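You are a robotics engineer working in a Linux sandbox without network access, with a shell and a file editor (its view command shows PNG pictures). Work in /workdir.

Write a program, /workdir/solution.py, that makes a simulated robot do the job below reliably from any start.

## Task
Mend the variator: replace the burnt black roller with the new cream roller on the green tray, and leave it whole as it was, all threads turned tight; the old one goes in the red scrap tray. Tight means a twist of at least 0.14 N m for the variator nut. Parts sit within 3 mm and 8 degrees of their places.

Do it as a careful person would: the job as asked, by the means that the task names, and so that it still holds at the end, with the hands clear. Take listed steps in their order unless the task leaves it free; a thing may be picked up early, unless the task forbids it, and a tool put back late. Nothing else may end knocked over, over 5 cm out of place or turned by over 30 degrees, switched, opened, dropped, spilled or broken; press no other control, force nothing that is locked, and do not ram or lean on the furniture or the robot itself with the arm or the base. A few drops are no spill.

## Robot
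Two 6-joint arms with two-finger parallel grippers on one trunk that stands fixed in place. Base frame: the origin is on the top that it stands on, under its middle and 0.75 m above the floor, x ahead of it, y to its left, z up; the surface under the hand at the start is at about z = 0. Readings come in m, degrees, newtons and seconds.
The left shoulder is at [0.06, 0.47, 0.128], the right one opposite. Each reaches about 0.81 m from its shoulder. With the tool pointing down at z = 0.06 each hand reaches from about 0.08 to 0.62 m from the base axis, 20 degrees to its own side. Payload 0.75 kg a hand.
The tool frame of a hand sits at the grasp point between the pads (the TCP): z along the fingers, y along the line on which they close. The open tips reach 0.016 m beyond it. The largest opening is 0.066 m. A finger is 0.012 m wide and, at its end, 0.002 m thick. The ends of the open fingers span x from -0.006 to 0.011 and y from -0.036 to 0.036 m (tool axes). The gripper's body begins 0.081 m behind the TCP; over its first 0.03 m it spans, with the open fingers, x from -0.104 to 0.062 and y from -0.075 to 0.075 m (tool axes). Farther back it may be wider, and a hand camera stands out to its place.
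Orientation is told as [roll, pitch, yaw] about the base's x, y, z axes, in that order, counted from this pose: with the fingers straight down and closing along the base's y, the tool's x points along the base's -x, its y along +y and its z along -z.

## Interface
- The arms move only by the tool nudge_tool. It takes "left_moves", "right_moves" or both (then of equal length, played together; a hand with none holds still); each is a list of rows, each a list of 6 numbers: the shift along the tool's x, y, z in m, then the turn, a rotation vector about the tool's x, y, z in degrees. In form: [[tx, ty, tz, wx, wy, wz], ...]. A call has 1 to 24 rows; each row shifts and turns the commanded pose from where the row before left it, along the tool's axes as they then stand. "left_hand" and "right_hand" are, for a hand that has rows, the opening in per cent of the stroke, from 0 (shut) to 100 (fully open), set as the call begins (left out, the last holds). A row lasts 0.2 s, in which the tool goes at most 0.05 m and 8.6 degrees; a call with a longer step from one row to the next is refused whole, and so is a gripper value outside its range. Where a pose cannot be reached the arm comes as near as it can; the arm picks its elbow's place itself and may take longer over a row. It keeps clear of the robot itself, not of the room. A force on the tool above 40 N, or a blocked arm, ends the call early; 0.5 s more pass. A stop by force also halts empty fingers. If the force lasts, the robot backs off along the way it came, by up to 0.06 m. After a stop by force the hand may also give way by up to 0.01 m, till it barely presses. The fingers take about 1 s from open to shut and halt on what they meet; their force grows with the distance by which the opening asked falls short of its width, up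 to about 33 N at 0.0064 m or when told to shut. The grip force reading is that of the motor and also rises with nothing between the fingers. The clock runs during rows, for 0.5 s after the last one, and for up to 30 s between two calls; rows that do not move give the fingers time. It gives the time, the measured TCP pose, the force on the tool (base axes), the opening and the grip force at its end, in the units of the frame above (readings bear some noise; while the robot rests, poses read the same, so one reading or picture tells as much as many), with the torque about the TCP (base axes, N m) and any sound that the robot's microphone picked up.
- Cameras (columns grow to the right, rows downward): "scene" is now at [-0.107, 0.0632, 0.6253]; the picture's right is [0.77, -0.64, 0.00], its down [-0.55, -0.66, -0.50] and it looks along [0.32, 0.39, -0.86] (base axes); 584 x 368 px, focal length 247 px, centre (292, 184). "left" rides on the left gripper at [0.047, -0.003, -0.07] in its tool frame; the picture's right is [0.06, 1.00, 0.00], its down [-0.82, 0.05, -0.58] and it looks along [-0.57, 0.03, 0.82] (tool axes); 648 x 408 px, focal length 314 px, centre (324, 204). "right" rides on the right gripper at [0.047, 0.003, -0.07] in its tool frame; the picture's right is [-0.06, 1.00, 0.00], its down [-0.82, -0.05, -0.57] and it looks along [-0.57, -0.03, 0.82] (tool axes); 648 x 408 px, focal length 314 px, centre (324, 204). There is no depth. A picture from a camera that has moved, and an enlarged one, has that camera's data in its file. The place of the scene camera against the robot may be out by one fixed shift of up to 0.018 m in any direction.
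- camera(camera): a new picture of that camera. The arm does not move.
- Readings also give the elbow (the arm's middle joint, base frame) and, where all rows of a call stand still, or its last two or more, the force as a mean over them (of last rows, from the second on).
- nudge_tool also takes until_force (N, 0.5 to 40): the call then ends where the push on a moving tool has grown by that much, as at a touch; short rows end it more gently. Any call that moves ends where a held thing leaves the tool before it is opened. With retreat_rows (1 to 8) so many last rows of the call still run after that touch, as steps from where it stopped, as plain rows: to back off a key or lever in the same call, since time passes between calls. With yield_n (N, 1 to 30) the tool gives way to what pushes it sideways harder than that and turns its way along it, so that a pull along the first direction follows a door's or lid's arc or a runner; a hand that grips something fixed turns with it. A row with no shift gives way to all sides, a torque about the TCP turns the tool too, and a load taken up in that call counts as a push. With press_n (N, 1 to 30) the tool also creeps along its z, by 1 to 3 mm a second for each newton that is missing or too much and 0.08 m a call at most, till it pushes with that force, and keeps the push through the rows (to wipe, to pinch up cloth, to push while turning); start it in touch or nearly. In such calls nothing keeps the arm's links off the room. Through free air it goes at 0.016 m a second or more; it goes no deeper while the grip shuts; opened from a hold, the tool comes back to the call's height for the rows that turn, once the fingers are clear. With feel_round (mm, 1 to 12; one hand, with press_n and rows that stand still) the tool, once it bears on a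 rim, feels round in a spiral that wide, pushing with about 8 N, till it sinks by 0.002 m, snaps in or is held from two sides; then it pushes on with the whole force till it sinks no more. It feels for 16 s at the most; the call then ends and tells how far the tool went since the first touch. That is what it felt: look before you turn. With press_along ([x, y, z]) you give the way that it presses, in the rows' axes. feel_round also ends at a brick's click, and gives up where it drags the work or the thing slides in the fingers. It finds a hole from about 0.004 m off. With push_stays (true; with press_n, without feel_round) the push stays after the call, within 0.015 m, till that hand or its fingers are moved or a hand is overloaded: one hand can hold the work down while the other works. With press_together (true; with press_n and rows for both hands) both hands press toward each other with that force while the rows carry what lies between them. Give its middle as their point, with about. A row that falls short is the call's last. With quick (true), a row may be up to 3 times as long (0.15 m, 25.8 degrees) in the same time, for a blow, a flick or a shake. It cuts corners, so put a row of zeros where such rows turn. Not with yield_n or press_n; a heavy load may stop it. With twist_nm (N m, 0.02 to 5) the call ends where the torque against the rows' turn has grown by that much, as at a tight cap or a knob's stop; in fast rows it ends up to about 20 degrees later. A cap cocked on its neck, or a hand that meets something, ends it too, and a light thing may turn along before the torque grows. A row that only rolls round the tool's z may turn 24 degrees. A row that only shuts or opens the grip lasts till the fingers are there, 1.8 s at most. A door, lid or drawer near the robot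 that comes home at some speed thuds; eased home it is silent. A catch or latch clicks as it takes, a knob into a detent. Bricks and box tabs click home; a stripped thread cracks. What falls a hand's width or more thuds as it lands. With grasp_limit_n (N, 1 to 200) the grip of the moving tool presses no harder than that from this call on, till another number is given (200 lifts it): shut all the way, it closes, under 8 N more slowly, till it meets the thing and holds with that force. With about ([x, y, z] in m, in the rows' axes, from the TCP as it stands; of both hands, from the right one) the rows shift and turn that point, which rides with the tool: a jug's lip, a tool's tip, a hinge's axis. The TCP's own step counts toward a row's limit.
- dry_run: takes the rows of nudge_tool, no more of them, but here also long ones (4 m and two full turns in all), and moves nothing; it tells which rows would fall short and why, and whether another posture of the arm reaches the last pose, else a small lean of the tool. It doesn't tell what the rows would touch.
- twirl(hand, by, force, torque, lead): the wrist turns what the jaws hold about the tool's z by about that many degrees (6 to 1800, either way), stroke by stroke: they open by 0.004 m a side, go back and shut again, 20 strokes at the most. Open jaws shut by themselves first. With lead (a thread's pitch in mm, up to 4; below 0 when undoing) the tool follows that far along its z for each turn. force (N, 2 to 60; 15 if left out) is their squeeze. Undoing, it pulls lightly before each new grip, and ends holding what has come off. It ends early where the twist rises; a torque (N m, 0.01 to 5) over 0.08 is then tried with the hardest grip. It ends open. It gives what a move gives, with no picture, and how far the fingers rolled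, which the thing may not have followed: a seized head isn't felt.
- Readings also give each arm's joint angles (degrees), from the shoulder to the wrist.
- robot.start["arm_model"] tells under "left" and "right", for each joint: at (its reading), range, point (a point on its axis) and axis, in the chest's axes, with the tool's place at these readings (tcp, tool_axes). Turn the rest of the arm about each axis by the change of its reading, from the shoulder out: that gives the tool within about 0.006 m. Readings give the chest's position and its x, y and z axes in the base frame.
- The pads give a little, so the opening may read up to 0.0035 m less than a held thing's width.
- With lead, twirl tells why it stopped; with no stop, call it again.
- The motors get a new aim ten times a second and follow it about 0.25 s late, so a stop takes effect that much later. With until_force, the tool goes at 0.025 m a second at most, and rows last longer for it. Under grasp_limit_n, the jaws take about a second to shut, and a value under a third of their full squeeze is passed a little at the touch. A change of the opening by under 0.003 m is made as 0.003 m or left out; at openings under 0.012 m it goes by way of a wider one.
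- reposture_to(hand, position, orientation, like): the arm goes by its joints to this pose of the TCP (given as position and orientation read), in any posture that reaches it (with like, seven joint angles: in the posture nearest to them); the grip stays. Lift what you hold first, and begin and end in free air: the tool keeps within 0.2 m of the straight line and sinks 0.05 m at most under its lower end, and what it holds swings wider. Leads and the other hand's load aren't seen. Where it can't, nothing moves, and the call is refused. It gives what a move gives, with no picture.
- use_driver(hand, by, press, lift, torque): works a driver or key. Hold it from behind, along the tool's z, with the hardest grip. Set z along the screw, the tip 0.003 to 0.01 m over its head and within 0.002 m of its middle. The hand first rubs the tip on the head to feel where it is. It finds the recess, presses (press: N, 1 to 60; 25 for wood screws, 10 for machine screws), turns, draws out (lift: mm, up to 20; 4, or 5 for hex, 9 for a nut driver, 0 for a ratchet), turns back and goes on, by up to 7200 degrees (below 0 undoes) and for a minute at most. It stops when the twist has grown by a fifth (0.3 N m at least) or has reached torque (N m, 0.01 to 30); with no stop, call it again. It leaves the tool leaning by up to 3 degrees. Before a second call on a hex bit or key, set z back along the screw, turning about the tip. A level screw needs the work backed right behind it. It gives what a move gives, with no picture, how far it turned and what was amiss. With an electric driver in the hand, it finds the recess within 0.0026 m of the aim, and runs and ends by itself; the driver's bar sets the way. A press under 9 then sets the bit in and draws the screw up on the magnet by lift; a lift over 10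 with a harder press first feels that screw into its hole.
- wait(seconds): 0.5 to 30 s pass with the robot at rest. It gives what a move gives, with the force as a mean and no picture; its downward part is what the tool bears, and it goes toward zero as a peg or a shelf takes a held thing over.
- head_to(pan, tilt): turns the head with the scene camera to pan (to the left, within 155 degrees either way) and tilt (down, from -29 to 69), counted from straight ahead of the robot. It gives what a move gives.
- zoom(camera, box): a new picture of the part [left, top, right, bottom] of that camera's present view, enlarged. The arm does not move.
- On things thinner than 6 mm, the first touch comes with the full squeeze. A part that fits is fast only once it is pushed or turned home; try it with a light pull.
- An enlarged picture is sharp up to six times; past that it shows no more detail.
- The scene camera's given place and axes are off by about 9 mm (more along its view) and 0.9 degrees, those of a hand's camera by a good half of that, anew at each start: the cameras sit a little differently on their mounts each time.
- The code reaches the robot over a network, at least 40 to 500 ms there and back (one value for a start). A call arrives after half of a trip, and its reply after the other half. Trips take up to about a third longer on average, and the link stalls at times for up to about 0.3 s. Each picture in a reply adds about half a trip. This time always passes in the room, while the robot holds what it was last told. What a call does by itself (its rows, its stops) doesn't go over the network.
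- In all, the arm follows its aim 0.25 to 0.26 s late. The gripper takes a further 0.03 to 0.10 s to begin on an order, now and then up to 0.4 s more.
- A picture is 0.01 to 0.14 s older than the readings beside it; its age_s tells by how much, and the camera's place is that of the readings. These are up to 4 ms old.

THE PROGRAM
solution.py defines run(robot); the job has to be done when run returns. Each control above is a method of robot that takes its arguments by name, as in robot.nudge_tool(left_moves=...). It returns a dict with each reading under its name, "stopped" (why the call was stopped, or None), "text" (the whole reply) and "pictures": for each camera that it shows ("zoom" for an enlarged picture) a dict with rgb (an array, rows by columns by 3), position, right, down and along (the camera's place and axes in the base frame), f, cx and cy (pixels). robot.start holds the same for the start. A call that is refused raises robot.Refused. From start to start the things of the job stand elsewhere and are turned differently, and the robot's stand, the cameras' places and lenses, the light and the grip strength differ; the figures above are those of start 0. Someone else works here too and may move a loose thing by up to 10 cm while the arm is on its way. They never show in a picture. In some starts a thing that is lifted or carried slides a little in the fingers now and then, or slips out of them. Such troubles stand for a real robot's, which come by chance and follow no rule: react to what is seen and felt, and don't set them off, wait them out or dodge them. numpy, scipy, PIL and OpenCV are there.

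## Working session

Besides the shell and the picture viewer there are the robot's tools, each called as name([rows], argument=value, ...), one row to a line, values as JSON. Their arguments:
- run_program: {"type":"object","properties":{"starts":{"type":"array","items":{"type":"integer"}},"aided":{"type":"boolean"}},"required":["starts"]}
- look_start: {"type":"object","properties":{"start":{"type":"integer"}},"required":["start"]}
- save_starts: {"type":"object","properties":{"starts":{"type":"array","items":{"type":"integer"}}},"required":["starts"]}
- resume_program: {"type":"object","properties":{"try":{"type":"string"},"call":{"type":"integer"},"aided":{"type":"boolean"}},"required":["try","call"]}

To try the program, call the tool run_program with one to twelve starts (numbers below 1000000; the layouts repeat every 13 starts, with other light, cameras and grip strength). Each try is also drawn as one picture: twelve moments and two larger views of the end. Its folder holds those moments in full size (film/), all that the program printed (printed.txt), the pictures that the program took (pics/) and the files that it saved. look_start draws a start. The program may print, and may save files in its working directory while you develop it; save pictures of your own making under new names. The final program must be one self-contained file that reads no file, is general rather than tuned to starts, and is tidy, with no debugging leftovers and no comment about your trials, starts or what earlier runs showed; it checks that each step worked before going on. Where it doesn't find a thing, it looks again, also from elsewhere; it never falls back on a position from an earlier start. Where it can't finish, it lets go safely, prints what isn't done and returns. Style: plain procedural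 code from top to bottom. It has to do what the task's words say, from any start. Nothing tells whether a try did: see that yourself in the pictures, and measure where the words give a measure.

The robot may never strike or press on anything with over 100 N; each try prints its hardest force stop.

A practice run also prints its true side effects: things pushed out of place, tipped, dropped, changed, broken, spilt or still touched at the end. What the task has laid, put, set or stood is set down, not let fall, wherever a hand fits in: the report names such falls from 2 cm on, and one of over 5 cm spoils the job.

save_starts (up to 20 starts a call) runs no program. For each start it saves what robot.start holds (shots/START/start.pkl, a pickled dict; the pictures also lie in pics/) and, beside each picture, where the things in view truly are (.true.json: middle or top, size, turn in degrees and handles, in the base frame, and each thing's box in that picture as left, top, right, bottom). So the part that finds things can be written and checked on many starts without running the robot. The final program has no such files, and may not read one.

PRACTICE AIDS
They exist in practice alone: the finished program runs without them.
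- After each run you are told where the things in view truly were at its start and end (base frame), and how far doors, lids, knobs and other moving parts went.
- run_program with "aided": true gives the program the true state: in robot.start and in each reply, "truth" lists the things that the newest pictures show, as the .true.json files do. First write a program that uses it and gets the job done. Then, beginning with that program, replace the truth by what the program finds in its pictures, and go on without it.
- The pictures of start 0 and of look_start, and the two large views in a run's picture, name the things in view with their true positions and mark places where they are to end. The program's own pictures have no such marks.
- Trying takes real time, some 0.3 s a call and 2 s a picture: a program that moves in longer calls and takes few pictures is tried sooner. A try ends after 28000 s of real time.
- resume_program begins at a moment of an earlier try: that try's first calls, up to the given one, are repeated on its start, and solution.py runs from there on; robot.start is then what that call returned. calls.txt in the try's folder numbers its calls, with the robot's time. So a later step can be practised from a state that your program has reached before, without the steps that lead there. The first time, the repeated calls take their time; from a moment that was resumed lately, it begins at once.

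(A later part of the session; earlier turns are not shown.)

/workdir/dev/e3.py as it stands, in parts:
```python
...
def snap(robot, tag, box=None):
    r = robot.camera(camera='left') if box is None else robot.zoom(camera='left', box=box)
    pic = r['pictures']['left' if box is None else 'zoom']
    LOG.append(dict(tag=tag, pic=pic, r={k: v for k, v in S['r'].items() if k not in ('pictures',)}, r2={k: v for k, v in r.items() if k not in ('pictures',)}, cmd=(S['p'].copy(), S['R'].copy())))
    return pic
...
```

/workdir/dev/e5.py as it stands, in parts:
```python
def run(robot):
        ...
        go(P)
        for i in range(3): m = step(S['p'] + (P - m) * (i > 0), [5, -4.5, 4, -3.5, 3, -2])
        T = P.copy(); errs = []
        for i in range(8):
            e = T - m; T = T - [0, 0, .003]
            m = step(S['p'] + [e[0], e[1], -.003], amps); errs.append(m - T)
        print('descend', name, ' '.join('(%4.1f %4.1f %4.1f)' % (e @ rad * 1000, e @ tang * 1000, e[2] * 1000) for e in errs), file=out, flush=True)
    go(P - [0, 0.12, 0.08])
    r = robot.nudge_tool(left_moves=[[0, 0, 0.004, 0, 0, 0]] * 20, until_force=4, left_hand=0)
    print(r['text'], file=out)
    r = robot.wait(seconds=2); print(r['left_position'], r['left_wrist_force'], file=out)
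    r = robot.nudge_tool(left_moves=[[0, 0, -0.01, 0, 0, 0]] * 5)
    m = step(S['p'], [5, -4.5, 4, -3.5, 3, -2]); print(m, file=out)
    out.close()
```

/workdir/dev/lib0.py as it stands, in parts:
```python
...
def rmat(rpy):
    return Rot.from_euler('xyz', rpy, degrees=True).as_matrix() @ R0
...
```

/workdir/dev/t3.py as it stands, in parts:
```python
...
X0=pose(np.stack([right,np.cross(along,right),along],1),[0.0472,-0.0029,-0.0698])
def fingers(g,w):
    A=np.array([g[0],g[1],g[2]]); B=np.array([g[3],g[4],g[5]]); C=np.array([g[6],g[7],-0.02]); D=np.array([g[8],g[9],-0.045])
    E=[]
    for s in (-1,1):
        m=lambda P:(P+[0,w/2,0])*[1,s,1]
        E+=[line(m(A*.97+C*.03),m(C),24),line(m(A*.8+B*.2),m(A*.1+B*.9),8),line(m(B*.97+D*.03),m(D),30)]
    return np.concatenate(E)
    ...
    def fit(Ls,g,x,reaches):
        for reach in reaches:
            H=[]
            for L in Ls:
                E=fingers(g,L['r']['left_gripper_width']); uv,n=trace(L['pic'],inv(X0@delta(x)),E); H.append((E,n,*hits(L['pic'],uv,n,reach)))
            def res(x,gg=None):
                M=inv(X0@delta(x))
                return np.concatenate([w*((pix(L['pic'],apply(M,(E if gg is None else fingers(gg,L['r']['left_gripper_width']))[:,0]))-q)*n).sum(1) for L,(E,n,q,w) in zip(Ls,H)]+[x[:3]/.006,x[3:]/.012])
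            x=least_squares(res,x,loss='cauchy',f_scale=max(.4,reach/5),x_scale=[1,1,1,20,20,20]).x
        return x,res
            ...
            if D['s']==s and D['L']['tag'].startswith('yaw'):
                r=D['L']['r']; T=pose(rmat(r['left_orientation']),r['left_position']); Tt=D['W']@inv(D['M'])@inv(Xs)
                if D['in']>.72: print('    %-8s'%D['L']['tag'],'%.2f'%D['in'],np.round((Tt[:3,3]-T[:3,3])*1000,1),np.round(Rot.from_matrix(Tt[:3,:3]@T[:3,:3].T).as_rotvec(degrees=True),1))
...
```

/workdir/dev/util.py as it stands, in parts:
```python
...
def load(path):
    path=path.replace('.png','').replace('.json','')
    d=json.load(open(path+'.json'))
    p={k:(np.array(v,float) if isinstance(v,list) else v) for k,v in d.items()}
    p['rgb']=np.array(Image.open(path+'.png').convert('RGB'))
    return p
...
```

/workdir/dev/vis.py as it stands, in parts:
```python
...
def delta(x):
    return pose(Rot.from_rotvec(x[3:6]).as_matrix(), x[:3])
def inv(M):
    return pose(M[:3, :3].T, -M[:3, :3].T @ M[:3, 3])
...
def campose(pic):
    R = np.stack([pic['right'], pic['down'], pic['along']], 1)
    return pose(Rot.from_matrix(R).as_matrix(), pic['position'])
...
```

```bash
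cd /workdir; python3 - <<'EOF'
import sys; sys.path.insert(0,'dev')
from vis import *
from t3 import X0
data=pickle.load(open('dev/data4.pkl','rb')); g,X=pickle.load(open('dev/fing.pkl','rb'))
Ms=[]
for D in data:
    r=D['L']['r']
    if D['L']['tag'].startswith('yaw'): Ms.append(inv(pose(rmat(r['left_orientation']),r['left_position']))@campose(D['L']['pic']))
Ms=np.array(Ms); print(Ms[:,:3,3].mean(0),Ms[:,:3,3].std(0), Rot.from_matrix(Ms[:,:3,:3]).mean().as_rotvec(), Rot.from_matrix(Ms[:,:3,:3]).mean().as_matrix().T)
G=delta(np.r_[.00348,-.00006,0,np.radians([.2,.16]),0])
P=np.array([g[0:3],g[3:6],[*g[6:8],-.02],[*g[8:10],-.045]])
print(np.round(apply(delta(np.r_[.00348,0,0,0,np.radians(.16),0]),P),5))
EOF
cat > dev/core.py <<'EOF'
import math

import cv2
import numpy as np
from scipy.optimize import least_squares
from scipy.spatial.transform import Rotation

# ---------------------------------------------------------------- sizes (m)

SHOULDER = np.array([0.06, 0.47])
POINT_DOWN = np.diag([-1.0, 1.0, -1.0])
TIP = 0.016                    # fingertips beyond the TCP
PAD = 0.0035                   # middle of the fingertips along the tool's x
STROKE = 0.066
# Corners of a finger's outline in the tool frame, y counted from its inner face.
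FINGER = np.array([[0.00854, 0.00016, 0.01599], [-0.00144, -0.00016, 0.01506],
                   [0.01527, 0.01747, -0.02003], [-0.02376, 0.00610, -0.04492]])

PLATE_R, PLATE_TOP = 0.054, 0.052
HOLE_RING, HOLE_R = 0.038, 0.00475
NUT_FLATS, NUT_TOP = 0.022, 0.0865

S = {}                         # what is known of the robot and the job during a run


class Trouble(Exception):
    pass


# ---------------------------------------------------------------- geometry

def pose(R=np.eye(3), t=(0, 0, 0)):
    M = np.eye(4)
    M[:3, :3], M[:3, 3] = R, t
    return M


def inverse(M):
    return pose(M[:3, :3].T, -M[:3, :3].T @ M[:3, 3])


def apply(M, P):
    return np.asarray(P) @ M[:3, :3].T + M[:3, 3]


def turn(vector):
    return Rotation.from_rotvec(vector).as_matrix()


def turn_z(degrees):
    return turn([0, 0, math.radians(degrees)])


def change(x):
    """The pose for a shift x[:3] and a rotation vector x[3:]."""
    return pose(turn(x[3:6]), x[:3])


def standing(x, y, z=0.0, yaw=0.0):
    return pose(turn_z(yaw), (x, y, z))


def yaw_of(M):
    return math.degrees(math.atan2(M[1, 0], M[0, 0]))


def lean_of(M):
    return math.degrees(math.acos(min(1.0, abs(M[2, 2]))))


def wrap(angle, period=360.0):
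    return (angle + period / 2) % period - period / 2


def bearing(p):
    return math.degrees(math.atan2(p[1] - SHOULDER[1], p[0] - SHOULDER[0]))


def between(a, b):
    """The smallest rotation that takes the direction a to b."""
    axis = np.cross(a, b)
    size = np.linalg.norm(axis)
    return turn(axis / (size + 1e-12) * math.atan2(size, np.dot(a, b)))


def ring(radius, z, count, centre=(0, 0), start=0.0, end=360.0):
    """Outline samples, each a point and a tangent."""
    a = np.radians(start + (np.arange(count) + 0.5) / count * (end - start))
    points = np.c_[centre[0] + radius * np.cos(a), centre[1] + radius * np.sin(a), np.full(count, z)]
    return np.stack([points, np.c_[-np.sin(a), np.cos(a), np.zeros(count)]], 1)


def segment(a, b, count, start=0.0, end=1.0):
    a, b = np.array(a, float), np.array(b, float)
    part = start + (np.arange(count)[:, None] + 0.5) / count * (end - start)
    return np.stack([a + part * (b - a), np.tile((b - a) / np.linalg.norm(b - a), (count, 1))], 1)


def moved(M, outline):
    return np.stack([apply(M, outline[:, 0]), outline[:, 1] @ M[:3, :3].T], 1)


def sixfold(outline):
    return np.concatenate([moved(pose(turn_z(60 * k)), outline) for k in range(6)])


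def grid(*axes):
    return np.stack(np.meshgrid(*axes, indexing='ij'), -1).reshape(-1, len(axes))


def span(reach, step):
    return np.arange(-round(reach / step), round(reach / step) + 1) * step


def changes(rows):
    """Poses for rows of x, y, z and yaw in degrees."""
    M = np.tile(np.eye(4), (len(rows), 1, 1))
    M[:, :3, :3] = Rotation.from_euler('z', rows[:, 3:], degrees=True).as_matrix()
    M[:, :3, 3] = rows[:, :3]
    return M


# ---------------------------------------------------------------- outlines in pictures

def pixels(pic, P):
    return pic['f'] * P[..., :2] / np.maximum(P[..., 2:], 1e-3) + (pic['cx'], pic['cy'])


def trace(pic, M, outline):
    """Pixels and pixel normals of an outline at one pose or many poses in the camera frame."""
    R = np.swapaxes(M[..., :3, :3], -1, -2)
    P = outline[:, 0] @ R + M[..., None, :3, 3]
    uv = pixels(pic, P)
    along = pixels(pic, P + 1e-4 * outline[:, 1] @ R) - uv
    along /= np.linalg.norm(along, axis=-1, keepdims=True) + 1e-12
    return uv, along[..., ::-1] * (1, -1)


def smoothed(pic, blur=0.7):
    if ('smooth', blur) not in pic:
        pic['smooth', blur] = cv2.GaussianBlur(20 * np.sqrt(pic['rgb'].astype(np.float32) + 8), (0, 0), blur)
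    return pic['smooth', blur]


def sample(image, uv):
    uv = (uv - 0.5).astype(np.float32)
    flat = uv.reshape(-1, uv.shape[-2], 2)
    values = cv2.remap(image, flat[..., 0], flat[..., 1], cv2.INTER_LINEAR, borderMode=cv2.BORDER_REPLICATE)
    return values.reshape(uv.shape[:-1] + image.shape[2:])


def in_view(pic, uv):
    """Whether pixels lie in the picture and are not covered by the fingers."""
    h, w = pic['rgb'].shape[:2]
    inside = (uv > 3).all(-1) & (uv < (w - 3, h - 3)).all(-1)
    return inside & (sample(pic['covered'], uv) == 0) if 'covered' in pic else inside


def support(pic, poses, outline, blur):
    """For each pose, how much of the outline lies along edges of the picture (0 to 1)."""
    image = smoothed(pic, blur)
    gx, gy = (cv2.Sobel(image, cv2.CV_32F, a, 1 - a) * (0.3 * blur) for a in (1, 0))
    tensor = np.dstack([(gx * gx - gy * gy).sum(2), 2 * (gx * gy).sum(2), (gx * gx + gy * gy).sum(2)])
    scores = []
    for first in range(0, len(poses), 1000):
        uv, n = trace(pic, poses[first:first + 1000], outline)
        t = sample(tensor, uv)
        aligned = t[..., 0] * (n[..., 0] ** 2 - n[..., 1] ** 2) + t[..., 1] * 2 * n[..., 0] * n[..., 1]
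        across, along = (np.sqrt(np.maximum(t[..., 2] + sign * aligned, 0) / 2) for sign in (1, -1))
        edge = np.maximum(across - 1.5 * along, 0)
        seen = in_view(pic, uv)
        scores.append((edge / (edge + 12) * seen).sum(1) / (seen.sum(1) + 0.15 * len(outline)))
    return np.concatenate(scores)


def best_pose(pic, M, outline, rows, blur):
    """The best supported of the poses that rows of x, y, z and yaw make of M."""
    poses = M @ changes(rows)
    return poses[support(pic, poses, outline, blur).argmax()]


def edges_near(pic, uv, normal, reach):
    """The likeliest edge along each normal, and a weight for it."""
    s = np.arange(-reach - 1.5, reach + 1.51, 0.5)
    line = uv[:, None] + s[:, None] * normal[:, None]
    side = normal[:, None, ::-1] * (1, -1)
    profile = sum(sample(smoothed(pic), line + k * side) for k in (-1.5, 0, 1.5)) / 3
    slope, s = np.linalg.norm(profile[:, 2:] - profile[:, :-2], axis=2), s[2:-2]
    mid = slope[:, 1:-1]
    merit = (mid >= slope[:, :-2]) & (mid > slope[:, 2:])
    merit = merit * np.minimum(mid, 14 + 0.1 * mid) * np.exp(-(s / reach) ** 2)
    k, i = merit.argmax(1), np.arange(len(uv))
    a, b, c = slope[i, k], slope[i, k + 1], slope[i, k + 2]
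    offset = s[k] + np.clip(0.25 * (a - c) / np.minimum(a - 2 * b + c, -1e-6), -0.5, 0.5)
    weight = np.clip((b - 2.5) / 6, 0, 1) * (merit.max(1) > 0) * in_view(pic, uv)
    return uv + offset[:, None] * normal, weight


def refine(views, M, freedom, reaches, pivot=(0, 0, 0)):
    """Fits a pose (in the camera frame) to the edges of views, each a picture and an outline.

    freedom tells how far each shift (m) and turn (degrees) about the pivot may be off.
    Returns the pose and the share of the visible outline that lies on an edge."""
    freedom = np.r_[freedom[:3], np.radians(freedom[3:])]
    before, after, x = M @ pose(t=pivot), pose(t=-np.array(pivot)), np.zeros(6)
    for reach in reaches:
        found, seen = [], 0
        for pic, outline in views:
            uv, normal = trace(pic, M, outline)
            found.append((pic, outline[:, 0], normal, *edges_near(pic, uv, normal, reach)))
            seen += in_view(pic, uv).sum()

        def misses(x):
            fit = before @ change(x * freedom) @ after
            return np.concatenate([((pixels(pic, apply(fit, P)) - q) * n).sum(1) for pic, P, n, q, _ in found])

        weight, width = np.concatenate([f[4] for f in found]), max(0.5, reach / 4)
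        for _ in range(5):
            miss = misses(x)
            slopes = np.stack([(misses(x + d) - miss) * 100 for d in np.eye(6) / 100], 1)
            w = weight / (1 + (miss / width) ** 2) / (3 * width) ** 2
            x = x - np.linalg.solve(slopes.T @ (slopes * w[:, None]) + np.eye(6), slopes.T @ (miss * w) + x)
        M = before @ change(x * freedom) @ after
    return M, float((weight * (np.abs(misses(x)) < 0.9)).sum() / (seen + 10))


# ---------------------------------------------------------------- the arm

NOMINAL_MOUNT = pose(turn([-0.0131, -0.6216, -1.4685]), (0.0472, -0.0029, -0.0698))


def note(reply):
    S['reply'] = reply
    R = Rotation.from_euler('xyz', reply['left_orientation'], degrees=True).as_matrix() @ POINT_DOWN
    S['read'], S['width'] = pose(R, reply['left_position']), reply['left_gripper_width']
    return reply


def lean_error(p):
    """The rotation from the read to the true hand; it swings round with the shoulder."""
    return turn_z(bearing(p)) @ S['error'] @ turn_z(-bearing(p))


def corrected(read):
    return pose(lean_error(read[:3, 3]) @ read[:3, :3], read[:3, 3] + (0, 0, S['rise']))


def hand():
    return corrected(S['read'])


def here():
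    return hand()[:3, 3]


def command(p, yaw, lean):
    """The pose to command for a true place, yaw and lean of the hand."""
    return pose(lean_error(p).T @ turn(lean) @ turn_z(yaw) @ POINT_DOWN, p - (0, 0, S['rise']))


def play(poses, **options):
    """Sends the hand through commanded poses; False if the robot stopped on the way."""
    for first in range(0, len(poses), 24):
        rows, path = [], [S['aim']] + poses[first:first + 24]
        for a, b in zip(path, path[1:]):
            step = inverse(a) @ b
            rows.append([*map(float, step[:3, 3]), *map(float, Rotation.from_matrix(step[:3, :3]).as_rotvec(True))])
        reply = note(S['robot'].nudge_tool(left_moves=rows, **options))
        S['aim'] = path[-1]
        log(reply)
        if reply['stopped']:
            S['aim'] = S['read']
            S['goal'] = here()
            S['yaw'] += wrap(yaw_of(hand() @ pose(POINT_DOWN)) - S['yaw'])
            return False
    return True


def move(p=None, yaw=None, lean=None, step=0.025, spin=8.0, rest=0, opening=None, **options):
    """Moves the command in a straight line; yaw is counted on beyond a full turn."""
    p0, yaw0, lean0 = S['goal'], S['yaw'], S['lean']
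    p = p0 if p is None else np.array(p, float)
    yaw = yaw0 if yaw is None else yaw
    lean = lean0 if lean is None else np.array(lean, float)
    if opening is not None:
        options['left_hand'] = float(np.clip(100 * opening / STROKE, 0, 100))
    catch_up = Rotation.from_matrix(S['aim'][:3, :3].T @ command(p0, yaw0, lean0)[:3, :3]).magnitude()
    angle = abs(yaw - yaw0) + math.degrees(np.linalg.norm(lean - lean0))
    count = max(1, math.ceil(np.linalg.norm(p - p0) / step), math.ceil(angle / spin))
    parts = [0] * int(catch_up > 0.005) + [k / count for k in range(1, count + 1)] + [1] * rest
    S['goal'], S['yaw'], S['lean'] = p, yaw, lean
    return play([command(p0 + (p - p0) * k, yaw0 + (yaw - yaw0) * k, lean0 + (lean - lean0) * k) for k in parts],
                **options)


def settle(p, across=0.0005, up=0.0012, tries=8):
    """Works the command against the joints' friction until the hand is at p."""
    for _ in range(tries):
        miss = p - here()
        if np.linalg.norm(miss[:2]) < across and abs(miss[2]) < up:
            return True
        slack = S['goal'] + miss * (0.9, 0.9, 0.7) - p
        move(p + np.clip(slack, -0.009, 0.009))
    return False


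def grip(opening, rest=5, **options):
    return move(opening=opening, rest=rest, **options)


# ---------------------------------------------------------------- the hand camera

def given_camera(pic):
    axes = np.stack([pic['right'], pic['down'], pic['along']], 1)
    return pose(Rotation.from_matrix(axes).as_matrix(), pic['position'])


def finger_corners(width, side):
    return (FINGER + (0, width / 2, 0)) * (1, side, 1)


def finger_outline(width):
    parts = []
    for side in (-1, 1):
        near, far, back, inner = finger_corners(width, side)
        parts += [segment(near, back, 24, 0.03), segment(near, far, 8, 0.2, 0.9), segment(far, inner, 30, 0.03)]
    return np.concatenate(parts)


def cover_fingers(pic):
    covered = np.zeros(pic['rgb'].shape[:2], np.uint8)
    for side in (-1, 1):
        near, far, back, inner = pixels(pic, apply(inverse(S['mount']), finger_corners(pic['width'], side)))
        shape = [near, far, far + 3 * (inner - far), near + 4 * (back - near)]
        cv2.fillPoly(covered, [np.round(shape).astype(np.int32)], 255)
    pic['covered'] = cv2.dilate(covered, np.ones((5, 5), np.uint8))


def photo(centre=None, radius=None):
    """A picture of the hand camera; with a centre and radius in the base frame, enlarged to show that."""
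    if centre is None:
        pic = dict(S['robot'].camera(camera='left')['pictures']['left'])
    else:
        whole = S['robot'].start['pictures']['left']
        h, w = whole['rgb'].shape[:2]
        P = apply(inverse(hand() @ S['mount']), centre)
        size = np.array([w, h]) * np.clip(2 * radius * whole['f'] / max(P[2], 0.02) / h, 0.2, 1)
        corner = np.clip(pixels(whole, P) - size / 2, 0, (w, h) - size)
        box = [int(round(v)) for v in (*corner, *(corner + size))]
        pic = dict(S['robot'].zoom(camera='left', box=box)['pictures']['zoom'])
    pic['read'], pic['width'] = given_camera(pic) @ inverse(NOMINAL_MOUNT), S['width']
    if S['calibrated']:
        cover_fingers(pic)
    keep(pic)
    return pic


def camera_of(pic):
    return corrected(pic['read']) @ S['mount']


def fit_mount(pics):
    """Finds where the camera sits on the gripper from the fingers' outlines."""
    views = [(pic, finger_outline(pic['width'])) for pic in pics]
    poses = inverse(NOMINAL_MOUNT) @ changes(grid(*[span(0.011, 0.001)] * 3, [0]))
    score = sum(support(pic, poses, outline[::3], 2.0) for pic, outline in views)
    fits = []
    for _ in range(4):
        start = poses[score.argmax()]
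        score[np.linalg.norm(poses[:, :3, 3] - start[:3, 3], axis=1) < 0.003] = 0
        fits.append(refine(views, start, [0.003] * 3 + [0.7] * 3, (5, 4, 3, 2, 2)))
    M, quality = max(fits, key=lambda fit: fit[1])
    return inverse(M), quality


def level_by(pic, M):
    """Corrects the hand's lean and height by a thing seen at M whose frame stands upright on the bench."""
    seen = camera_of(pic) @ M
    swing = turn_z(bearing(pic['read'][:3, 3]))
    S['error'] = swing.T @ between(seen[:3, 2], np.array([0, 0, 1.0])) @ swing @ S['error']
    S['rise'] -= (camera_of(pic) @ M)[2, 3]


def begin(robot):
    S.clear()
    S.update(robot=robot, error=np.eye(3), rise=0.0, mount=NOMINAL_MOUNT, calibrated=False, lean=np.zeros(3))
    note(robot.start)
    S.update(aim=S['read'], goal=here(), yaw=yaw_of(hand() @ pose(POINT_DOWN)))


# ---------------------------------------------------------------- the parts' outlines

def hexagon(z, count=8):
    half = NUT_FLATS / 2 / math.sqrt(3)
    return sixfold(segment((NUT_FLATS / 2, -half, z), (NUT_FLATS / 2, half, z), count, 0.1, 0.9))


def plate_rim():
    return ring(PLATE_R, PLATE_TOP, 120)


def plate_holes():
    return sixfold(ring(HOLE_R, PLATE_TOP, 16, turn_z(30)[:2, 0] * HOLE_RING))


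def fit_plate(pic, guess, reach, slack=1.0):
    """The ramp plate's pose in the camera frame; its frame has the rim at PLATE_TOP."""
    scale = pic['f'] / np.linalg.norm(apply(inverse(camera_of(pic)) @ guess, (0, 0, PLATE_TOP)))
    step = max(3.5 / scale, reach / 20)
    M = inverse(camera_of(pic)) @ guess
    poses = M @ changes(grid(span(reach, step), span(reach, step), span(0.006 * slack, 0.002), [0]))
    score = support(pic, poses, plate_rim()[::3], step * scale * 0.7)
    outline, fits = np.concatenate([plate_rim(), plate_holes()]), []
    for _ in range(4):
        M = poses[score.argmax()]
        score[np.linalg.norm(poses[:, :3, 3] - M[:3, 3], axis=1) < 0.004] = 0
        M = best_pose(pic, M, plate_holes()[::2], grid(span(0.003, 0.001), span(0.003, 0.001), [0], span(30, 2)), 2.0)
        fits.append(refine([(pic, outline)], M, [0.004] * 3 + [3 * slack, 3 * slack, 3], (9, 7, 5, 4, 3, 2, 2),
                           (0, 0, PLATE_TOP)))
    return max(fits, key=lambda fit: fit[1])
EOF
python3 - <<'EOF'
import sys; sys.path.insert(0,'/workdir/dev')
from t3 import X0
from scipy.spatial.transform import Rotation as R
print(R.from_matrix(X0[:3,:3]).as_rotvec())
EOF
```

```text
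[ 0.04731882 -0.00286542 -0.06992644] [0.00023349 0.000232   0.0001267 ] [-0.49031217 -0.461873    1.45964277] [[ 5.96783389e-02  9.98217660e-01 -9.40674385e-07]
 [-8.16513182e-01  4.88146135e-02 -5.75259382e-01]
 [-5.74234028e-01  3.43312925e-02  8.17971053e-01]]
[[ 0.00854  0.00016  0.01599]
 [-0.00144 -0.00016  0.01506]
 [ 0.01528  0.01747 -0.02003]
 [-0.02375  0.0061  -0.04492]]
[-0.48982869 -0.46200745  1.45951366]
```

```bash
cd /workdir; sed -i 's/^NOMINAL_MOUNT = .*/NOMINAL_MOUNT = pose(turn([-0.49031, -0.46187, 1.45964]), (0.04732, -0.00287, -0.06993))/' dev/core.py
cat >> dev/core.py <<'EOF'


def fit_nut_on_shaft(pic, M):
    """The nut's pose in the camera frame (top face at z = 0), given the variator's pose M."""
    rows = grid(span(0.002, 0.0007), span(0.002, 0.0007), NUT_TOP + np.arange(-0.001, 0.016, 0.001), span(30, 3))
    return refine([(pic, hexagon(0))], best_pose(pic, M, hexagon(0, 4), rows, 2.0),
                  [0.001] * 3 + [0.2, 0.2, 3], (4, 3, 2, 2))
EOF
cat > dev/dbg.py <<'EOF'

# ---- development helpers
import pickle, time
LOGF = open('log.txt', 'w')
KEPT = []
def say(*a):
    print(*a, file=LOGF, flush=True)
def mm(v):
    return np.round(np.asarray(v) * 1000, 1).tolist()
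def extra(r):
    return [l for l in r['text'].split('\n') if not l.startswith(('left_', 'right_', 'chest', 'head', 'clock', 'left joints'))]
def log(r):
    say('  t=%.1f' % r['clock'], 'at', mm(here()), 'slack', mm(S['goal'] - here()), 'yaw %.1f/%.1f' % (S['yaw'], wrap(yaw_of(hand() @ pose(POINT_DOWN)) - S['yaw'])), 'lean %.1f' % lean_of(hand()), 'F', r['left_wrist_force'], 'Tz', r['left_wrist_torque'][2], 'w', r['left_gripper_width'], r['left_grip_force'], *extra(r))
def keep(pic):
    pic['index'] = len(KEPT)
    KEPT.append(dict({k: v for k, v in pic.items() if k != 'covered'}, state={k: S[k] for k in ('error', 'rise', 'mount')}, clock=S['reply']['clock']))
    say('  PIC', pic['index'])
def dump():
    pickle.dump(KEPT, open('kept.pkl', 'wb'))
    pickle.dump({k: v for k, v in S.items() if k not in ('robot', 'reply')}, open('state.pkl', 'wb'))
def truth(name, r=None):
    r = r or S['reply']
    for t in r.get('truth', []):
        if t['name'] == name:
            return t
def parts(r=None):
    r = r or S['reply']
    say('   TRUTH', *['%s %s %s %s;' % (t['name'].replace('variator ', '').split(' on ')[0], mm(t['centre']), t['yaw'], t['tilt']) for t in r.get('truth', []) if any(k in t['name'] for k in ('variator', 'roller', 'ramp', 'collar'))])
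EOF
cat > dev/t5.py <<'EOF'
import sys,time; sys.path.insert(0,'dev')
from core import *
import pickle
for s in (0,1,2,3,4,8):
    d=pickle.load(open(f'runs/004_start{s}/log.pkl','rb'))
    S.update(error=np.eye(3),rise=0.0)
    pics=[]
    for L in d['log']:
        pic=L['pic']; pic['read']=given_camera(pic)@inverse(NOMINAL_MOUNT); pic['width']=L['r']['left_gripper_width']; pics.append(pic)
    t=time.time()
    for sel in ((0,6),(3,6),(3,6,7),(6,),(7,)):
        X,q=fit_mount([pics[i] for i in sel]); print(s,sel,np.round((X[:3,3]-NOMINAL_MOUNT[:3,3])*1000,1),np.round(Rotation.from_matrix(X[:3,:3]@NOMINAL_MOUNT[:3,:3].T).as_rotvec(True),2),'%.2f'%q)
    X,q=fit_mount([pics[i] for i in (3,6,7)]); S['mount']=X
    v=d['truth'][0]['centre']
    for i in (0,1,3,8,10):
        pic=pics[i]; cover_fingers(pic); t=time.time()
        M,q=fit_plate(pic,standing(v[0],v[1]),0.02); N,qn=fit_nut_on_shaft(pic,M); W=camera_of(pic)@M
        print('    ',i,np.round((apply(W,(0,0,.09))-(v[0],v[1],.09))*1000,1),np.round(np.degrees(W[:2,2]),1),'yaw %.1f q %.2f'%(wrap(yaw_of(W)-d['truth'][0]['yaw'],60),q),'nut',np.round((inverse(M)@N)[:3,3]*1000,1),'%.1f %.2f'%(wrap(yaw_of(inverse(M)@N),60),qn),'%.1fs'%(time.time()-t))
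EOF
python3 dev/t5.py
```

```text
0 (0, 6) [-0.4 -0.6 -2.1] [-0.04 -0.33 -0.21] 0.87
0 (3, 6) [-0.4 -0.8 -2. ] [-0.07 -0.31 -0.26] 0.89
0 (3, 6, 7) [-0.4 -0.7 -2. ] [-0.07 -0.35 -0.27] 0.92
0 (6,) [-0.4 -0.6 -2.1] [-0.04 -0.27 -0.19] 0.82
0 (7,) [-0.3 -0.8 -2.3] [-0.06 -0.33 -0.31] 0.91
     0 [0.9 7.2 0.7] [-1.7 -1.3] yaw -0.1 q 0.76 nut [-0.1  0.1 91.2] -0.1 0.81 0.3s
     1 [1.4 3.6 0.5] [-0.4 -2. ] yaw -0.6 q 0.77 nut [-0.   0.1 86.7] -0.1 0.80 0.3s
     3 [1.4 3.7 0.7] [-0.2 -1.5] yaw -0.5 q 0.83 nut [ 0.  -0.3 86.6] 0.2 0.78 0.3s
     8 [1.8 3.2 0.6] [-0.5 -1.9] yaw -0.6 q 0.82 nut [-0.  -0.2 85.7] 1.2 0.78 0.3s
     10 [1.5 3.3 0.6] [-0.5 -2.1] yaw -0.6 q 0.72 nut [ 0.4 -0.  86.1] -0.0 0.77 0.3s
1 (0, 6) [-4.3  4.2 -2. ] [-0.39  0.48 -0.43] 0.94
1 (3, 6) [-4.2  4.2 -2.1] [-0.37  0.46 -0.42] 0.95
1 (3, 6, 7) [-4.2  4.2 -2.1] [-0.38  0.46 -0.45] 0.96
1 (6,) [-4.2  4.2 -2.1] [-0.37  0.46 -0.41] 0.91
1 (7,) [-4.1  4.2 -2.2] [-0.37  0.4  -0.46] 0.92
     0 [-4.2  2.2  1.1] [ 2.1 -0.7] yaw 2.8 q 0.90 nut [-0.7  0.3 88. ] -0.2 0.81 0.2s
     1 [-2.   2.7  0.9] [ 1.6 -0.4] yaw 3.1 q 0.85 nut [ 0.3  0.1 85.8] 0.7 0.79 0.2s
     3 [-2.4  2.9  1.2] [1.7 0. ] yaw 2.9 q 0.89 nut [ 0.1  0.1 86.2] -0.0 0.83 0.2s
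     8 [-1.9  2.8  0.9] [ 1.6 -0. ] yaw 3.0 q 0.89 nut [-0.1 -0.2 86.5] 2.1 0.70 0.3s
     10 [-1.9  2.8  0.9] [ 1.7 -0.4] yaw 3.2 q 0.80 nut [ 0.3  0.1 85.6] -0.1 0.83 0.3s
2 (0, 6) [-0.6 -6.1 -0.7] [-0.35  0.58  0.16] 0.88
2 (3, 6) [-0.5 -6.  -0.7] [-0.31  0.56  0.17] 0.93
2 (3, 6, 7) [-0.5 -6.1 -0.7] [-0.33  0.58  0.14] 0.95
2 (6,) [-0.5 -6.1 -0.7] [-0.33  0.54  0.17] 0.88
2 (7,) [-0.5 -6.3 -0.5] [-0.4   0.49  0.02] 0.92
     0 [3.6 8.3 0.5] [-1.7 -1.9] yaw 0.9 q 0.84 nut [-1.4  0.1 93.4] -0.2 0.55 0.2s
     1 [3.6 4.7 0.8] [-0.5 -2.4] yaw 0.2 q 0.85 nut [ 0.6 -0.8 85.1] 0.0 0.79 0.2s
     3 [3.2 4.6 0.4] [-0.2 -2.4] yaw 0.3 q 0.88 nut [-0.  -0.1 86.8] -0.1 0.82 0.2s
     8 [3.4 4.7 0.8] [-0.6 -2.1] yaw 0.3 q 0.85 nut [ 0.2 -0.4 85.7] -0.2 0.79 0.2s
     10 [3.6 4.9 0.7] [-0.7 -2.3] yaw 0.2 q 0.82 nut [ 1.   0.1 85.8] 0.1 0.53 0.3s
3 (0, 6) [-6.  -2.2 -0.8] [ 0.16 -0.1  -0.23] 0.92
3 (3, 6) [-6.  -2.1 -0.8] [ 0.17 -0.11 -0.23] 0.92
3 (3, 6, 7) [-6.  -2.2 -0.9] [ 0.16 -0.12 -0.25] 0.94
3 (6,) [-6.  -2.2 -0.8] [ 0.16 -0.1  -0.23] 0.92
3 (7,) [-5.8 -2.3 -1.3] [ 0.13 -0.13 -0.31] 0.90
     0 [-6.6  8.2  1.6] [ 1.8 -1.5] yaw -3.2 q 0.82 nut [-0.4  1.4 92.7] 0.3 0.65 0.2s
     1 [-2.6  7.4  0.9] [ 1.9 -1.1] yaw -2.8 q 0.81 nut [ 0.3 -0.2 86.3] -0.0 0.83 0.2s
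     3 [-2.6  7.6  1. ] [ 2.6 -0.8] yaw -2.9 q 0.86 nut [ 0.2  0.3 85.6] 0.0 0.79 0.2s
     8 [-2.2  7.2  0.7] [ 2.2 -0.9] yaw -2.8 q 0.85 nut [-0.1 -0.1 86.1] 0.8 0.77 0.3s
     10 [-2.5  7.3  1. ] [ 2.1 -1.2] yaw -2.6 q 0.81 nut [ 0.7 -0.6 85. ] -0.2 0.57 0.3s
4 (0, 6) [ 4.7 -2.9 -2.9] [-0.08  0.12  0.16] 0.93
4 (3, 6) [ 4.7 -2.9 -2.9] [-0.08  0.13  0.15] 0.92
4 (3, 6, 7) [ 4.7 -3.  -2.8] [-0.1   0.11  0.11] 0.94
4 (6,) [ 4.7 -2.9 -2.8] [-0.1   0.13  0.17] 0.91
4 (7,) [ 4.7 -3.4 -2.6] [-0.2   0.02 -0.11] 0.91
     0 [-5.3 -0.8  1. ] [1.  0.4] yaw -0.2 q 0.81 nut [ 0.7 -0.  85.8] -0.1 0.79 0.2s
     1 [-2.5 -0.   1.3] [1.8 0.8] yaw 0.1 q 0.85 nut [-1.9  1.9 91.2] 3.0 0.43 0.2s
     3 [-3.3  0.5  1.7] [1.6 1.2] yaw 0.1 q 0.86 nut [ 0.1 -0.1 86. ] -0.9 0.83 0.2s
     8 [-2.8 -0.5  1.4] [1.5 0.8] yaw 0.0 q 0.86 nut [-0.1 -0.  86.4] 1.5 0.78 0.2s
     10 [-2.7 -0.2  1.6] [1.6 0.7] yaw 0.2 q 0.82 nut [ 0.8 -0.7 85.1] 0.3 0.57 0.3s
8 (0, 6) [ 3.8  1.5 -4.1] [-0.59  0.15 -0.11] 0.92
8 (3, 6) [ 3.7  1.4 -4.2] [-0.6   0.19 -0.12] 0.86
8 (3, 6, 7) [ 3.7  1.4 -4.1] [-0.59  0.18 -0.19] 0.87
8 (6,) [ 3.8  1.4 -4. ] [-0.64  0.13 -0.13] 0.90
8 (7,) [ 3.6  1.4 -4. ] [-0.45  0.21 -0.29] 0.86
     0 [6.6 5.9 1.3] [-1.1 -1.5] yaw 2.5 q 0.74 nut [-1.2  1.1 91.4] -1.7 0.78 0.2s
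     1 [5.6 3.1 1.2] [-0.8 -2. ] yaw 2.1 q 0.76 nut [ 0.2  0.1 85.6] -0.1 0.69 0.2s
     3 [5.  4.1 1. ] [-0.9 -1.1] yaw 2.2 q 0.75 nut [-0.6 -1.3 89.1] -0.1 0.83 0.2s
     8 [5.4 3.1 1.1] [-0.8 -1.6] yaw 2.2 q 0.75 nut [-0.4  0.2 86.6] -0.1 0.80 0.2s
     10 [5.3 3.5 1.1] [-1.2 -1.6] yaw 2.3 q 0.74 nut [ 0.2 -0.  86.2] -0.1 0.83 0.3s
```

```bash
cd /workdir; cat > dev/x1.py <<'EOF'
def see_plate(guess, reach=0.006, slack=1.0):
    pic = photo(apply(guess, (0, 0, PLATE_TOP)), PLATE_R * 0.85)
    M, q = fit_plate(pic, guess, reach, slack)
    level_by(pic, M)
    N, qn = fit_nut_on_shaft(pic, M)
    V = camera_of(pic) @ M
    say('plate', mm(V[:3, 3]), yaw_of(V), q, 'nut', mm((inverse(M) @ N)[:3, 3]), qn, 'err', np.round(Rotation.from_matrix(S['error']).as_rotvec(True), 2), mm(S['rise']))
    return V, camera_of(pic) @ N

def start(robot):
    begin(robot)
    x, y = truth('variator nut')['centre'][:2]
    b = bearing((x, y))
    move((x, y, 0.2), b - 30)
    move((x, y, 0.135), b - 60)
    pics = [photo()]
    move(yaw=b - 120, opening=0.04, rest=2)
    pics.append(photo())
    S['mount'], q = fit_mount(pics); S['calibrated'] = True
    say('mount', mm(S['mount'][:3, 3] - NOMINAL_MOUNT[:3, 3]), q)
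    V = standing(x, y)
    V, N = see_plate(V, 0.015)
    move((*V[:2, 3], 0.125)); 
    V, N = see_plate(V)
    return V, N

def run(robot):
    try:
        V, N = start(robot)
        b = bearing(V[:2, 3])
        yaw0 = b - 120 + wrap(yaw_of(N) + 90 - (b - 120), 60)
        move((*V[:2, 3], 0.112), yaw0, opening=0.034)
        p = np.array([*V[:2, 3], 0.0775 + TIP])
        settle(p + (0, 0, 0.015))
        move(p, step=0.008); settle(p)
        V, N = see_plate(V)
        p[:2] = V[:2, 3]; settle(p)
        for k in range(5):
            grip(0, rest=4); parts()
            if k == 0:
                for i in range(6):
                    move(yaw=S['yaw'] + 2); parts()
            move(yaw=yaw0 + 120, spin=20); parts()
            move(yaw=yaw0 + 240, spin=20); parts()
            g = S['goal'].copy(); z = here()[2]
            move(g + (0, 0, 0.012)); parts()
            photo(here(), 0.04)
            if here()[2] - z > 0.004:
                break
            move(g)
            grip(0.034, rest=2)
            move(yaw=yaw0, spin=20)
            settle(p)
    finally:
        dump()
EOF
cat dev/core.py dev/dbg.py dev/x1.py > solution.py
```

```text
(no output)
```

run_program(starts=[0], aided=true)

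```text
start 0: the program ran to its end; ended at 71 s after 49 calls; force stops 0; side effects: va nut is still touched; picture: runs/007_start0/film.png
truly, at the start (base frame, m): variator pulley on its stand middle [0.315, 0.287, 0.045], turned -69.0 degrees; cream roller middle [0.209, 0.096, 0.014], turned -172.0 degrees; ramp plate middle [0.315, 0.287, 0.057], turned -69.0 degrees; spacer collar middle [0.315, 0.287, 0.069], turned -69.0 degrees; variator nut middle [0.315, 0.287, 0.08], turned -69.0 degrees; scrap top [0.326, 0.139, 0.004], turned -93.0 degrees; clutch pressure plate middle [0.49, -0.328, 0.017], turned -80.0 degrees; cardboard scrap middle [0.53, -0.541, 0.001], turned -90.0 degrees; blue flat screwdriver middle [0.545, -0.361, 0.009], turned 93.0 degrees; worn brake shoe middle [0.475, -0.31, 0.013], turned 38.0 degrees; emery stick middle [0.394, -0.27, 0.003], turned 8.0 degrees; gear lever middle [0.629, -0.365, 0.026], turned -88.0 degrees; primary gear middle [0.666, -0.446, 0.059], turned -12.0 degrees; starter motor middle [0.661, -0.363, 0.036], turned -117.0 degrees; clutch plate middle [0.618, -0.29, 0.039], turned -72.0 degrees; float bowl middle [0.425, -0.187, 0.018], turned -120.0 degrees
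truly, at the end (base frame, m): variator pulley on its stand middle [0.307, 0.287, 0.045], turned -69.0 degrees; cream roller middle [0.209, 0.096, 0.014], turned -172.0 degrees; ramp plate middle [0.307, 0.287, 0.057], turned -69.0 degrees; spacer collar middle [0.307, 0.287, 0.069], turned -69.0 degrees; variator nut middle [0.307, 0.287, 0.082], turned 154.0 degrees; scrap top [0.326, 0.139, 0.004], turned -93.0 degrees; red scrap tray middle [0.326, 0.139, 0.009], turned -93.0 degrees; steel brake shoe middle [0.517, 0.22, 0.051], turned 45.0 degrees; clutch pressure plate middle [0.49, -0.328, 0.017], turned -80.0 degrees; ignition coil middle [0.524, 0.168, 0.037], turned -128.0 degrees; green tray middle [0.209, 0.096, 0.006], turned -85.0 degrees; cardboard scrap middle [0.53, -0.541, 0.001], turned -90.0 degrees; blue flat screwdriver middle [0.545, -0.361, 0.009], turned 93.0 degrees; worn brake shoe middle [0.475, -0.31, 0.013], turned 38.0 degrees; emery stick middle [0.394, -0.27, 0.003], turned 8.0 degrees; drilled bracket middle [0.561, 0.143, 0.039], turned -119.0 degrees
```

```bash
cd /workdir; cut -c1-210 runs/007_start0/log.txt | sed 's/cream roller[^;]*;//g; s/burnt black roller[^;]*;//g; s/ramp plate[^;]*;//; s/spacer collar[^;]*;//' | head -120
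```

```text
  t=2.7 at [315.5, 287.4, 203.0] slack [-0.5, -0.4, -3.0] yaw -65.7/0.6 lean 0.4 F [0.5, 0.0, 1.4] Tz 0.04 w 0.0659 0.0
  t=4.3 at [315.8, 286.9, 138.6] slack [-0.8, 0.1, -3.6] yaw -95.7/0.1 lean 0.4 F [0.4, -0.7, 1.5] Tz 0.0 w 0.0659 0.1
  PIC 0
  t=7.6 at [315.6, 286.9, 137.5] slack [-0.6, 0.1, -2.5] yaw -155.7/0.3 lean 0.3 F [-2.0, 0.4, 1.0] Tz 0.01 w 0.0401 0.1
  PIC 1
mount [-0.4, -0.6, -2.1] 0.8920266628265381
  PIC 2
plate [316.3, 289.1, 0.0] -9.568336846410782 0.8992328530937962 nut [-0.4, -0.3, 85.4] 0.8275862068965517 err [-1.62 -0.72 -0.  ] -0.4
  t=10.2 at [316.4, 288.5, 128.8] slack [-0.1, 0.6, -3.8] yaw -155.7/0.2 lean 0.2 F [-0.1, -0.3, 1.5] Tz -0.01 w 0.0401 0.0
  PIC 3
plate [316.7, 288.9, -0.0] -9.570175383915858 0.9069380160577283 nut [-0.4, -0.3, 85.5] 0.8103448275862069 err [-1.63 -0.66  0.  ] -0.5
  t=12.2 at [317.6, 287.6, 114.9] slack [-0.9, 1.3, -2.9] yaw -159.6/0.1 lean 0.4 F [1.1, -0.5, 1.2] Tz 0.02 w 0.034 0.0
  t=13.2 at [316.7, 288.2, 110.0] slack [-0.9, 1.9, -2.5] yaw -159.6/-0.1 lean 0.4 F [0.1, -1.3, 1.7] Tz 0.03 w 0.034 0.0
  t=14.2 at [316.0, 289.3, 108.7] slack [-0.2, 1.4, -2.3] yaw -159.6/-0.1 lean 0.3 F [-0.8, -1.3, 1.1] Tz 0.02 w 0.034 0.1
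  t=15.3 at [316.5, 289.8, 108.4] slack [-0.1, 0.6, -2.2] yaw -159.6/-0.1 lean 0.3 F [-1.0, 0.6, 1.5] Tz 0.04 w 0.034 0.1
  t=16.3 at [316.2, 290.0, 107.7] slack [0.4, -0.5, -1.4] yaw -159.6/-0.1 lean 0.2 F [-0.9, 0.4, 1.0] Tz 0.01 w 0.034 0.0
  t=17.3 at [316.2, 290.0, 107.3] slack [0.8, -1.4, -0.5] yaw -159.6/-0.1 lean 0.1 F [-1.8, 2.1, -0.6] Tz -0.02 w 0.034 0.0
  t=18.4 at [317.2, 289.2, 107.5] slack [0.3, -1.6, 0.1] yaw -159.6/-0.1 lean 0.1 F [-2.1, 1.6, -0.9] Tz 0.01 w 0.034 0.0
  t=19.5 at [317.1, 289.0, 107.7] slack [-0.1, -1.7, 0.6] yaw -159.6/0.0 lean 0.1 F [-0.6, 1.4, -0.2] Tz 0.03 w 0.034 0.0
  t=20.7 at [318.2, 288.1, 97.3] slack [-1.5, 0.8, -3.8] yaw -159.6/0.0 lean 0.4 F [0.5, -0.3, 1.7] Tz -0.05 w 0.034 0.1
  t=21.7 at [317.0, 288.8, 94.5] slack [-1.7, 0.8, -3.7] yaw -159.6/0.0 lean 0.4 F [0.1, -0.2, 1.9] Tz -0.02 w 0.034 0.0
  PIC 4
plate [316.5, 288.8, 0.0] -9.72729301144532 0.8110291114220253 nut [-0.4, -0.2, 85.7] 0.8103448275862069 err [-1.55 -0.65  0.  ] -0.6
  t=23.5 at [316.2, 289.1, 93.2] slack [-1.4, 0.6, -3.0] yaw -159.6/0.0 lean 0.3 F [0.8, -0.1, 1.2] Tz -0.01 w 0.034 0.1
  t=25.7 at [316.3, 288.7, 93.2] slack [-1.5, 1.0, -3.0] yaw -159.6/0.0 lean 0.5 F [1.7, -1.3, 3.8] Tz -0.01 w 0.0211 32.6
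   TRUTH pulley [315.0, 287.0, 45.0] -69.0 0;    nut [315.0, 287.0, 80.0] -69.0 0;
  t=26.8 at [316.3, 288.7, 93.2] slack [-1.5, 1.0, -3.0] yaw -157.6/-1.8 lean 0.4 F [0.6, -0.8, 3.8] Tz -0.25 w 0.0211 33.2
   TRUTH pulley [315.0, 287.0, 45.0] -69.0 0;    nut [315.0, 287.0, 80.0] -69.0 0;
  t=27.8 at [316.3, 288.6, 93.2] slack [-1.5, 1.1, -3.0] yaw -155.6/-2.1 lean 0.4 F [-0.2, -0.2, 4.1] Tz -0.24 w 0.0211 32.8
   TRUTH pulley [315.0, 287.0, 45.0] -69.0 0;    nut [315.0, 287.0, 80.0] -67.0 0;
  t=29.0 at [316.3, 288.6, 93.2] slack [-1.5, 1.1, -3.0] yaw -153.6/-2.0 lean 0.5 F [0.4, -0.2, 5.7] Tz -0.27 w 0.0211 33.4
   TRUTH pulley [315.0, 287.0, 45.0] -69.0 0;    nut [315.0, 287.0, 80.0] -65.0 0;
  t=30.0 at [316.3, 288.6, 93.2] slack [-1.5, 1.1, -3.0] yaw -151.6/-1.9 lean 0.5 F [0.7, -0.5, 6.6] Tz -0.27 w 0.0211 33.1
   TRUTH pulley [315.0, 287.0, 45.0] -69.0 0;    nut [315.0, 287.0, 80.0] -63.0 0;
  t=31.1 at [316.3, 288.6, 93.2] slack [-1.5, 1.1, -3.0] yaw -149.6/-2.0 lean 0.5 F [-0.2, -0.5, 6.9] Tz -0.21 w 0.0211 33.2
   TRUTH pulley [315.0, 287.0, 45.0] -69.0 0;    nut [315.0, 287.0, 80.0] -61.0 0;
  t=32.1 at [316.3, 288.5, 93.2] slack [-1.5, 1.2, -3.0] yaw -147.6/-2.0 lean 0.5 F [0.4, 0.2, 7.2] Tz -0.19 w 0.0211 33.2
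   TRUTH pulley [315.0, 287.0, 45.0] -69.0 0;    nut [315.0, 287.0, 80.0] -59.0 0;
  t=34.2 at [317.0, 288.6, 93.6] slack [-2.2, 1.1, -3.4] yaw -39.6/-0.6 lean 0.6 F [-1.1, 0.6, 6.0] Tz -0.07 w 0.0211 32.8
   TRUTH pulley [315.0, 287.0, 45.0] -69.0 0;    nut [315.0, 287.0, 81.0] 50.0 0;
  t=36.2 at [316.8, 289.1, 93.8] slack [-2.0, 0.6, -3.6] yaw 80.4/-0.6 lean 0.5 F [-1.5, 0.5, 9.5] Tz -0.01 w 0.0211 33.0
   TRUTH pulley [315.0, 287.0, 45.0] -69.0 0;    nut [315.0, 287.0, 82.0] 170.0 0;
  t=37.3 at [312.1, 292.0, 94.5] slack [2.7, -2.3, 7.7] yaw 80.4/-0.1 lean 1.3 F [1.3, -0.4, -17.3] Tz -0.07 w 0.0211 32.9
   TRUTH pulley [310.0, 290.0, 45.0] -70.0 0;    nut [310.0, 290.0, 82.0] 171.0 0;
  PIC 5
  t=38.8 at [312.0, 292.1, 94.2] slack [2.8, -2.4, -4.0] yaw 80.4/-0.1 lean 0.9 F [-9.4, 6.7, 16.7] Tz -0.01 w 0.0211 33.4
  t=41.7 at [312.1, 292.0, 94.2] slack [2.7, -2.3, -4.0] yaw 80.4/-0.1 lean 0.8 F [0.5, -0.1, 0.3] Tz 0.03 w 0.034 0.1
  t=44.9 at [315.0, 289.3, 90.8] slack [-0.2, 0.4, -0.6] yaw -159.6/0.1 lean 0.2 F [0.2, -0.5, 0.1] Tz -0.03 w 0.034 0.0
  t=46.0 at [314.8, 289.5, 90.8] slack [1.4, -0.3, 1.3] yaw -159.6/0.0 lean 0.2 F [-1.0, 1.4, -1.0] Tz -0.02 w 0.034 0.0
  t=47.1 at [316.4, 289.1, 92.9] slack [1.3, -0.5, 1.2] yaw -159.6/0.0 lean 0.2 F [-1.9, 1.7, -1.1] Tz 0.02 w 0.034 0.0
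  t=49.1 at [317.0, 292.6, 93.0] slack [0.7, -4.0, 1.1] yaw -159.6/0.1 lean 0.7 F [-4.8, 4.1, -0.4] Tz 0.01 w 0.0217 33.0
   TRUTH pulley [310.0, 290.0, 45.0] -70.0 0;    nut [310.0, 290.0, 82.0] 157.0 0;
  t=51.2 at [310.6, 291.9, 93.6] slack [7.1, -3.3, 0.5] yaw -39.6/-0.7 lean 1.8 F [-11.8, 7.4, 10.2] Tz -0.05 w 0.0211 32.8
   TRUTH pulley [310.0, 289.0, 45.0] -69.0 0;    nut [310.0, 289.0, 82.0] -70.0 0;
  t=53.3 at [311.8, 288.0, 93.8] slack [5.9, 0.6, 0.3] yaw 80.4/-0.7 lean 1.0 F [-6.4, 2.4, 3.8] Tz 0.02 w 0.0211 33.4
   TRUTH pulley [310.0, 289.0, 45.0] -69.0 0;    nut [310.0, 289.0, 83.0] 50.0 0;
  t=54.3 at [310.3, 290.2, 95.1] slack [7.4, -1.6, 11.0] yaw 80.4/-0.8 lean 1.9 F [-2.8, 0.9, -19.6] Tz -0.04 w 0.0211 33.2
   TRUTH pulley [308.0, 291.0, 45.0] -72.0 1;    nut [308.0, 291.0, 83.0] 50.0 1;
  PIC 6
  t=55.8 at [310.6, 289.7, 94.8] slack [7.1, -1.1, -0.7] yaw 80.4/-0.5 lean 1.7 F [-12.8, 5.7, 9.9] Tz 0.07 w 0.0211 32.8
  t=58.6 at [310.2, 289.4, 94.4] slack [7.5, -0.8, -0.3] yaw 80.4/-0.5 lean 1.7 F [-0.1, -0.7, 0.4] Tz 0.03 w 0.034 0.0
  t=61.8 at [316.9, 288.9, 93.8] slack [0.8, -0.3, 0.3] yaw -159.6/0.6 lean 0.2 F [-0.3, 0.5, 0.8] Tz 0.02 w 0.0342 0.7
  t=64.1 at [323.2, 296.8, 94.0] slack [-5.5, -8.2, 0.1] yaw -159.6/0.8 lean 0.9 F [3.1, 4.8, 0.1] Tz -0.04 w 0.0118 32.9
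   TRUTH pulley [308.0, 290.0, 45.0] -72.0 0;    nut [308.0, 290.0, 82.0] -102.0 0;
  t=66.1 at [322.9, 299.0, 94.7] slack [-5.2, -10.4, -0.6] yaw -39.6/-44.0 lean 1.0 F [0.0, 0.7, 1.5] Tz 0.02 w 0.0 24.8 stopped in row 4 (left hand): the held thing left the tool; the commanded pose is now the
   TRUTH pulley [307.0, 287.0, 45.0] -69.0 0;    nut [307.0, 287.0, 82.0] -144.0 0;
  t=68.9 at [325.0, 302.7, 94.7] slack [-2.1, -3.7, 0.0] yaw 80.4/-0.7 lean 0.4 F [1.6, 3.0, 0.4] Tz -0.06 w 0.0 24.8
   TRUTH pulley [307.0, 287.0, 45.0] -69.0 0;    nut [307.0, 287.0, 82.0] 154.0 0;
  t=69.9 at [322.4, 301.8, 101.0] slack [0.5, -2.8, 5.7] yaw 80.4/-0.3 lean 0.9 F [2.7, 0.6, -2.8] Tz -0.02 w 0.0 25.2
   TRUTH pulley [307.0, 287.0, 45.0] -69.0 0;    nut [307.0, 287.0, 82.0] 154.0 0;
  PIC 7
```

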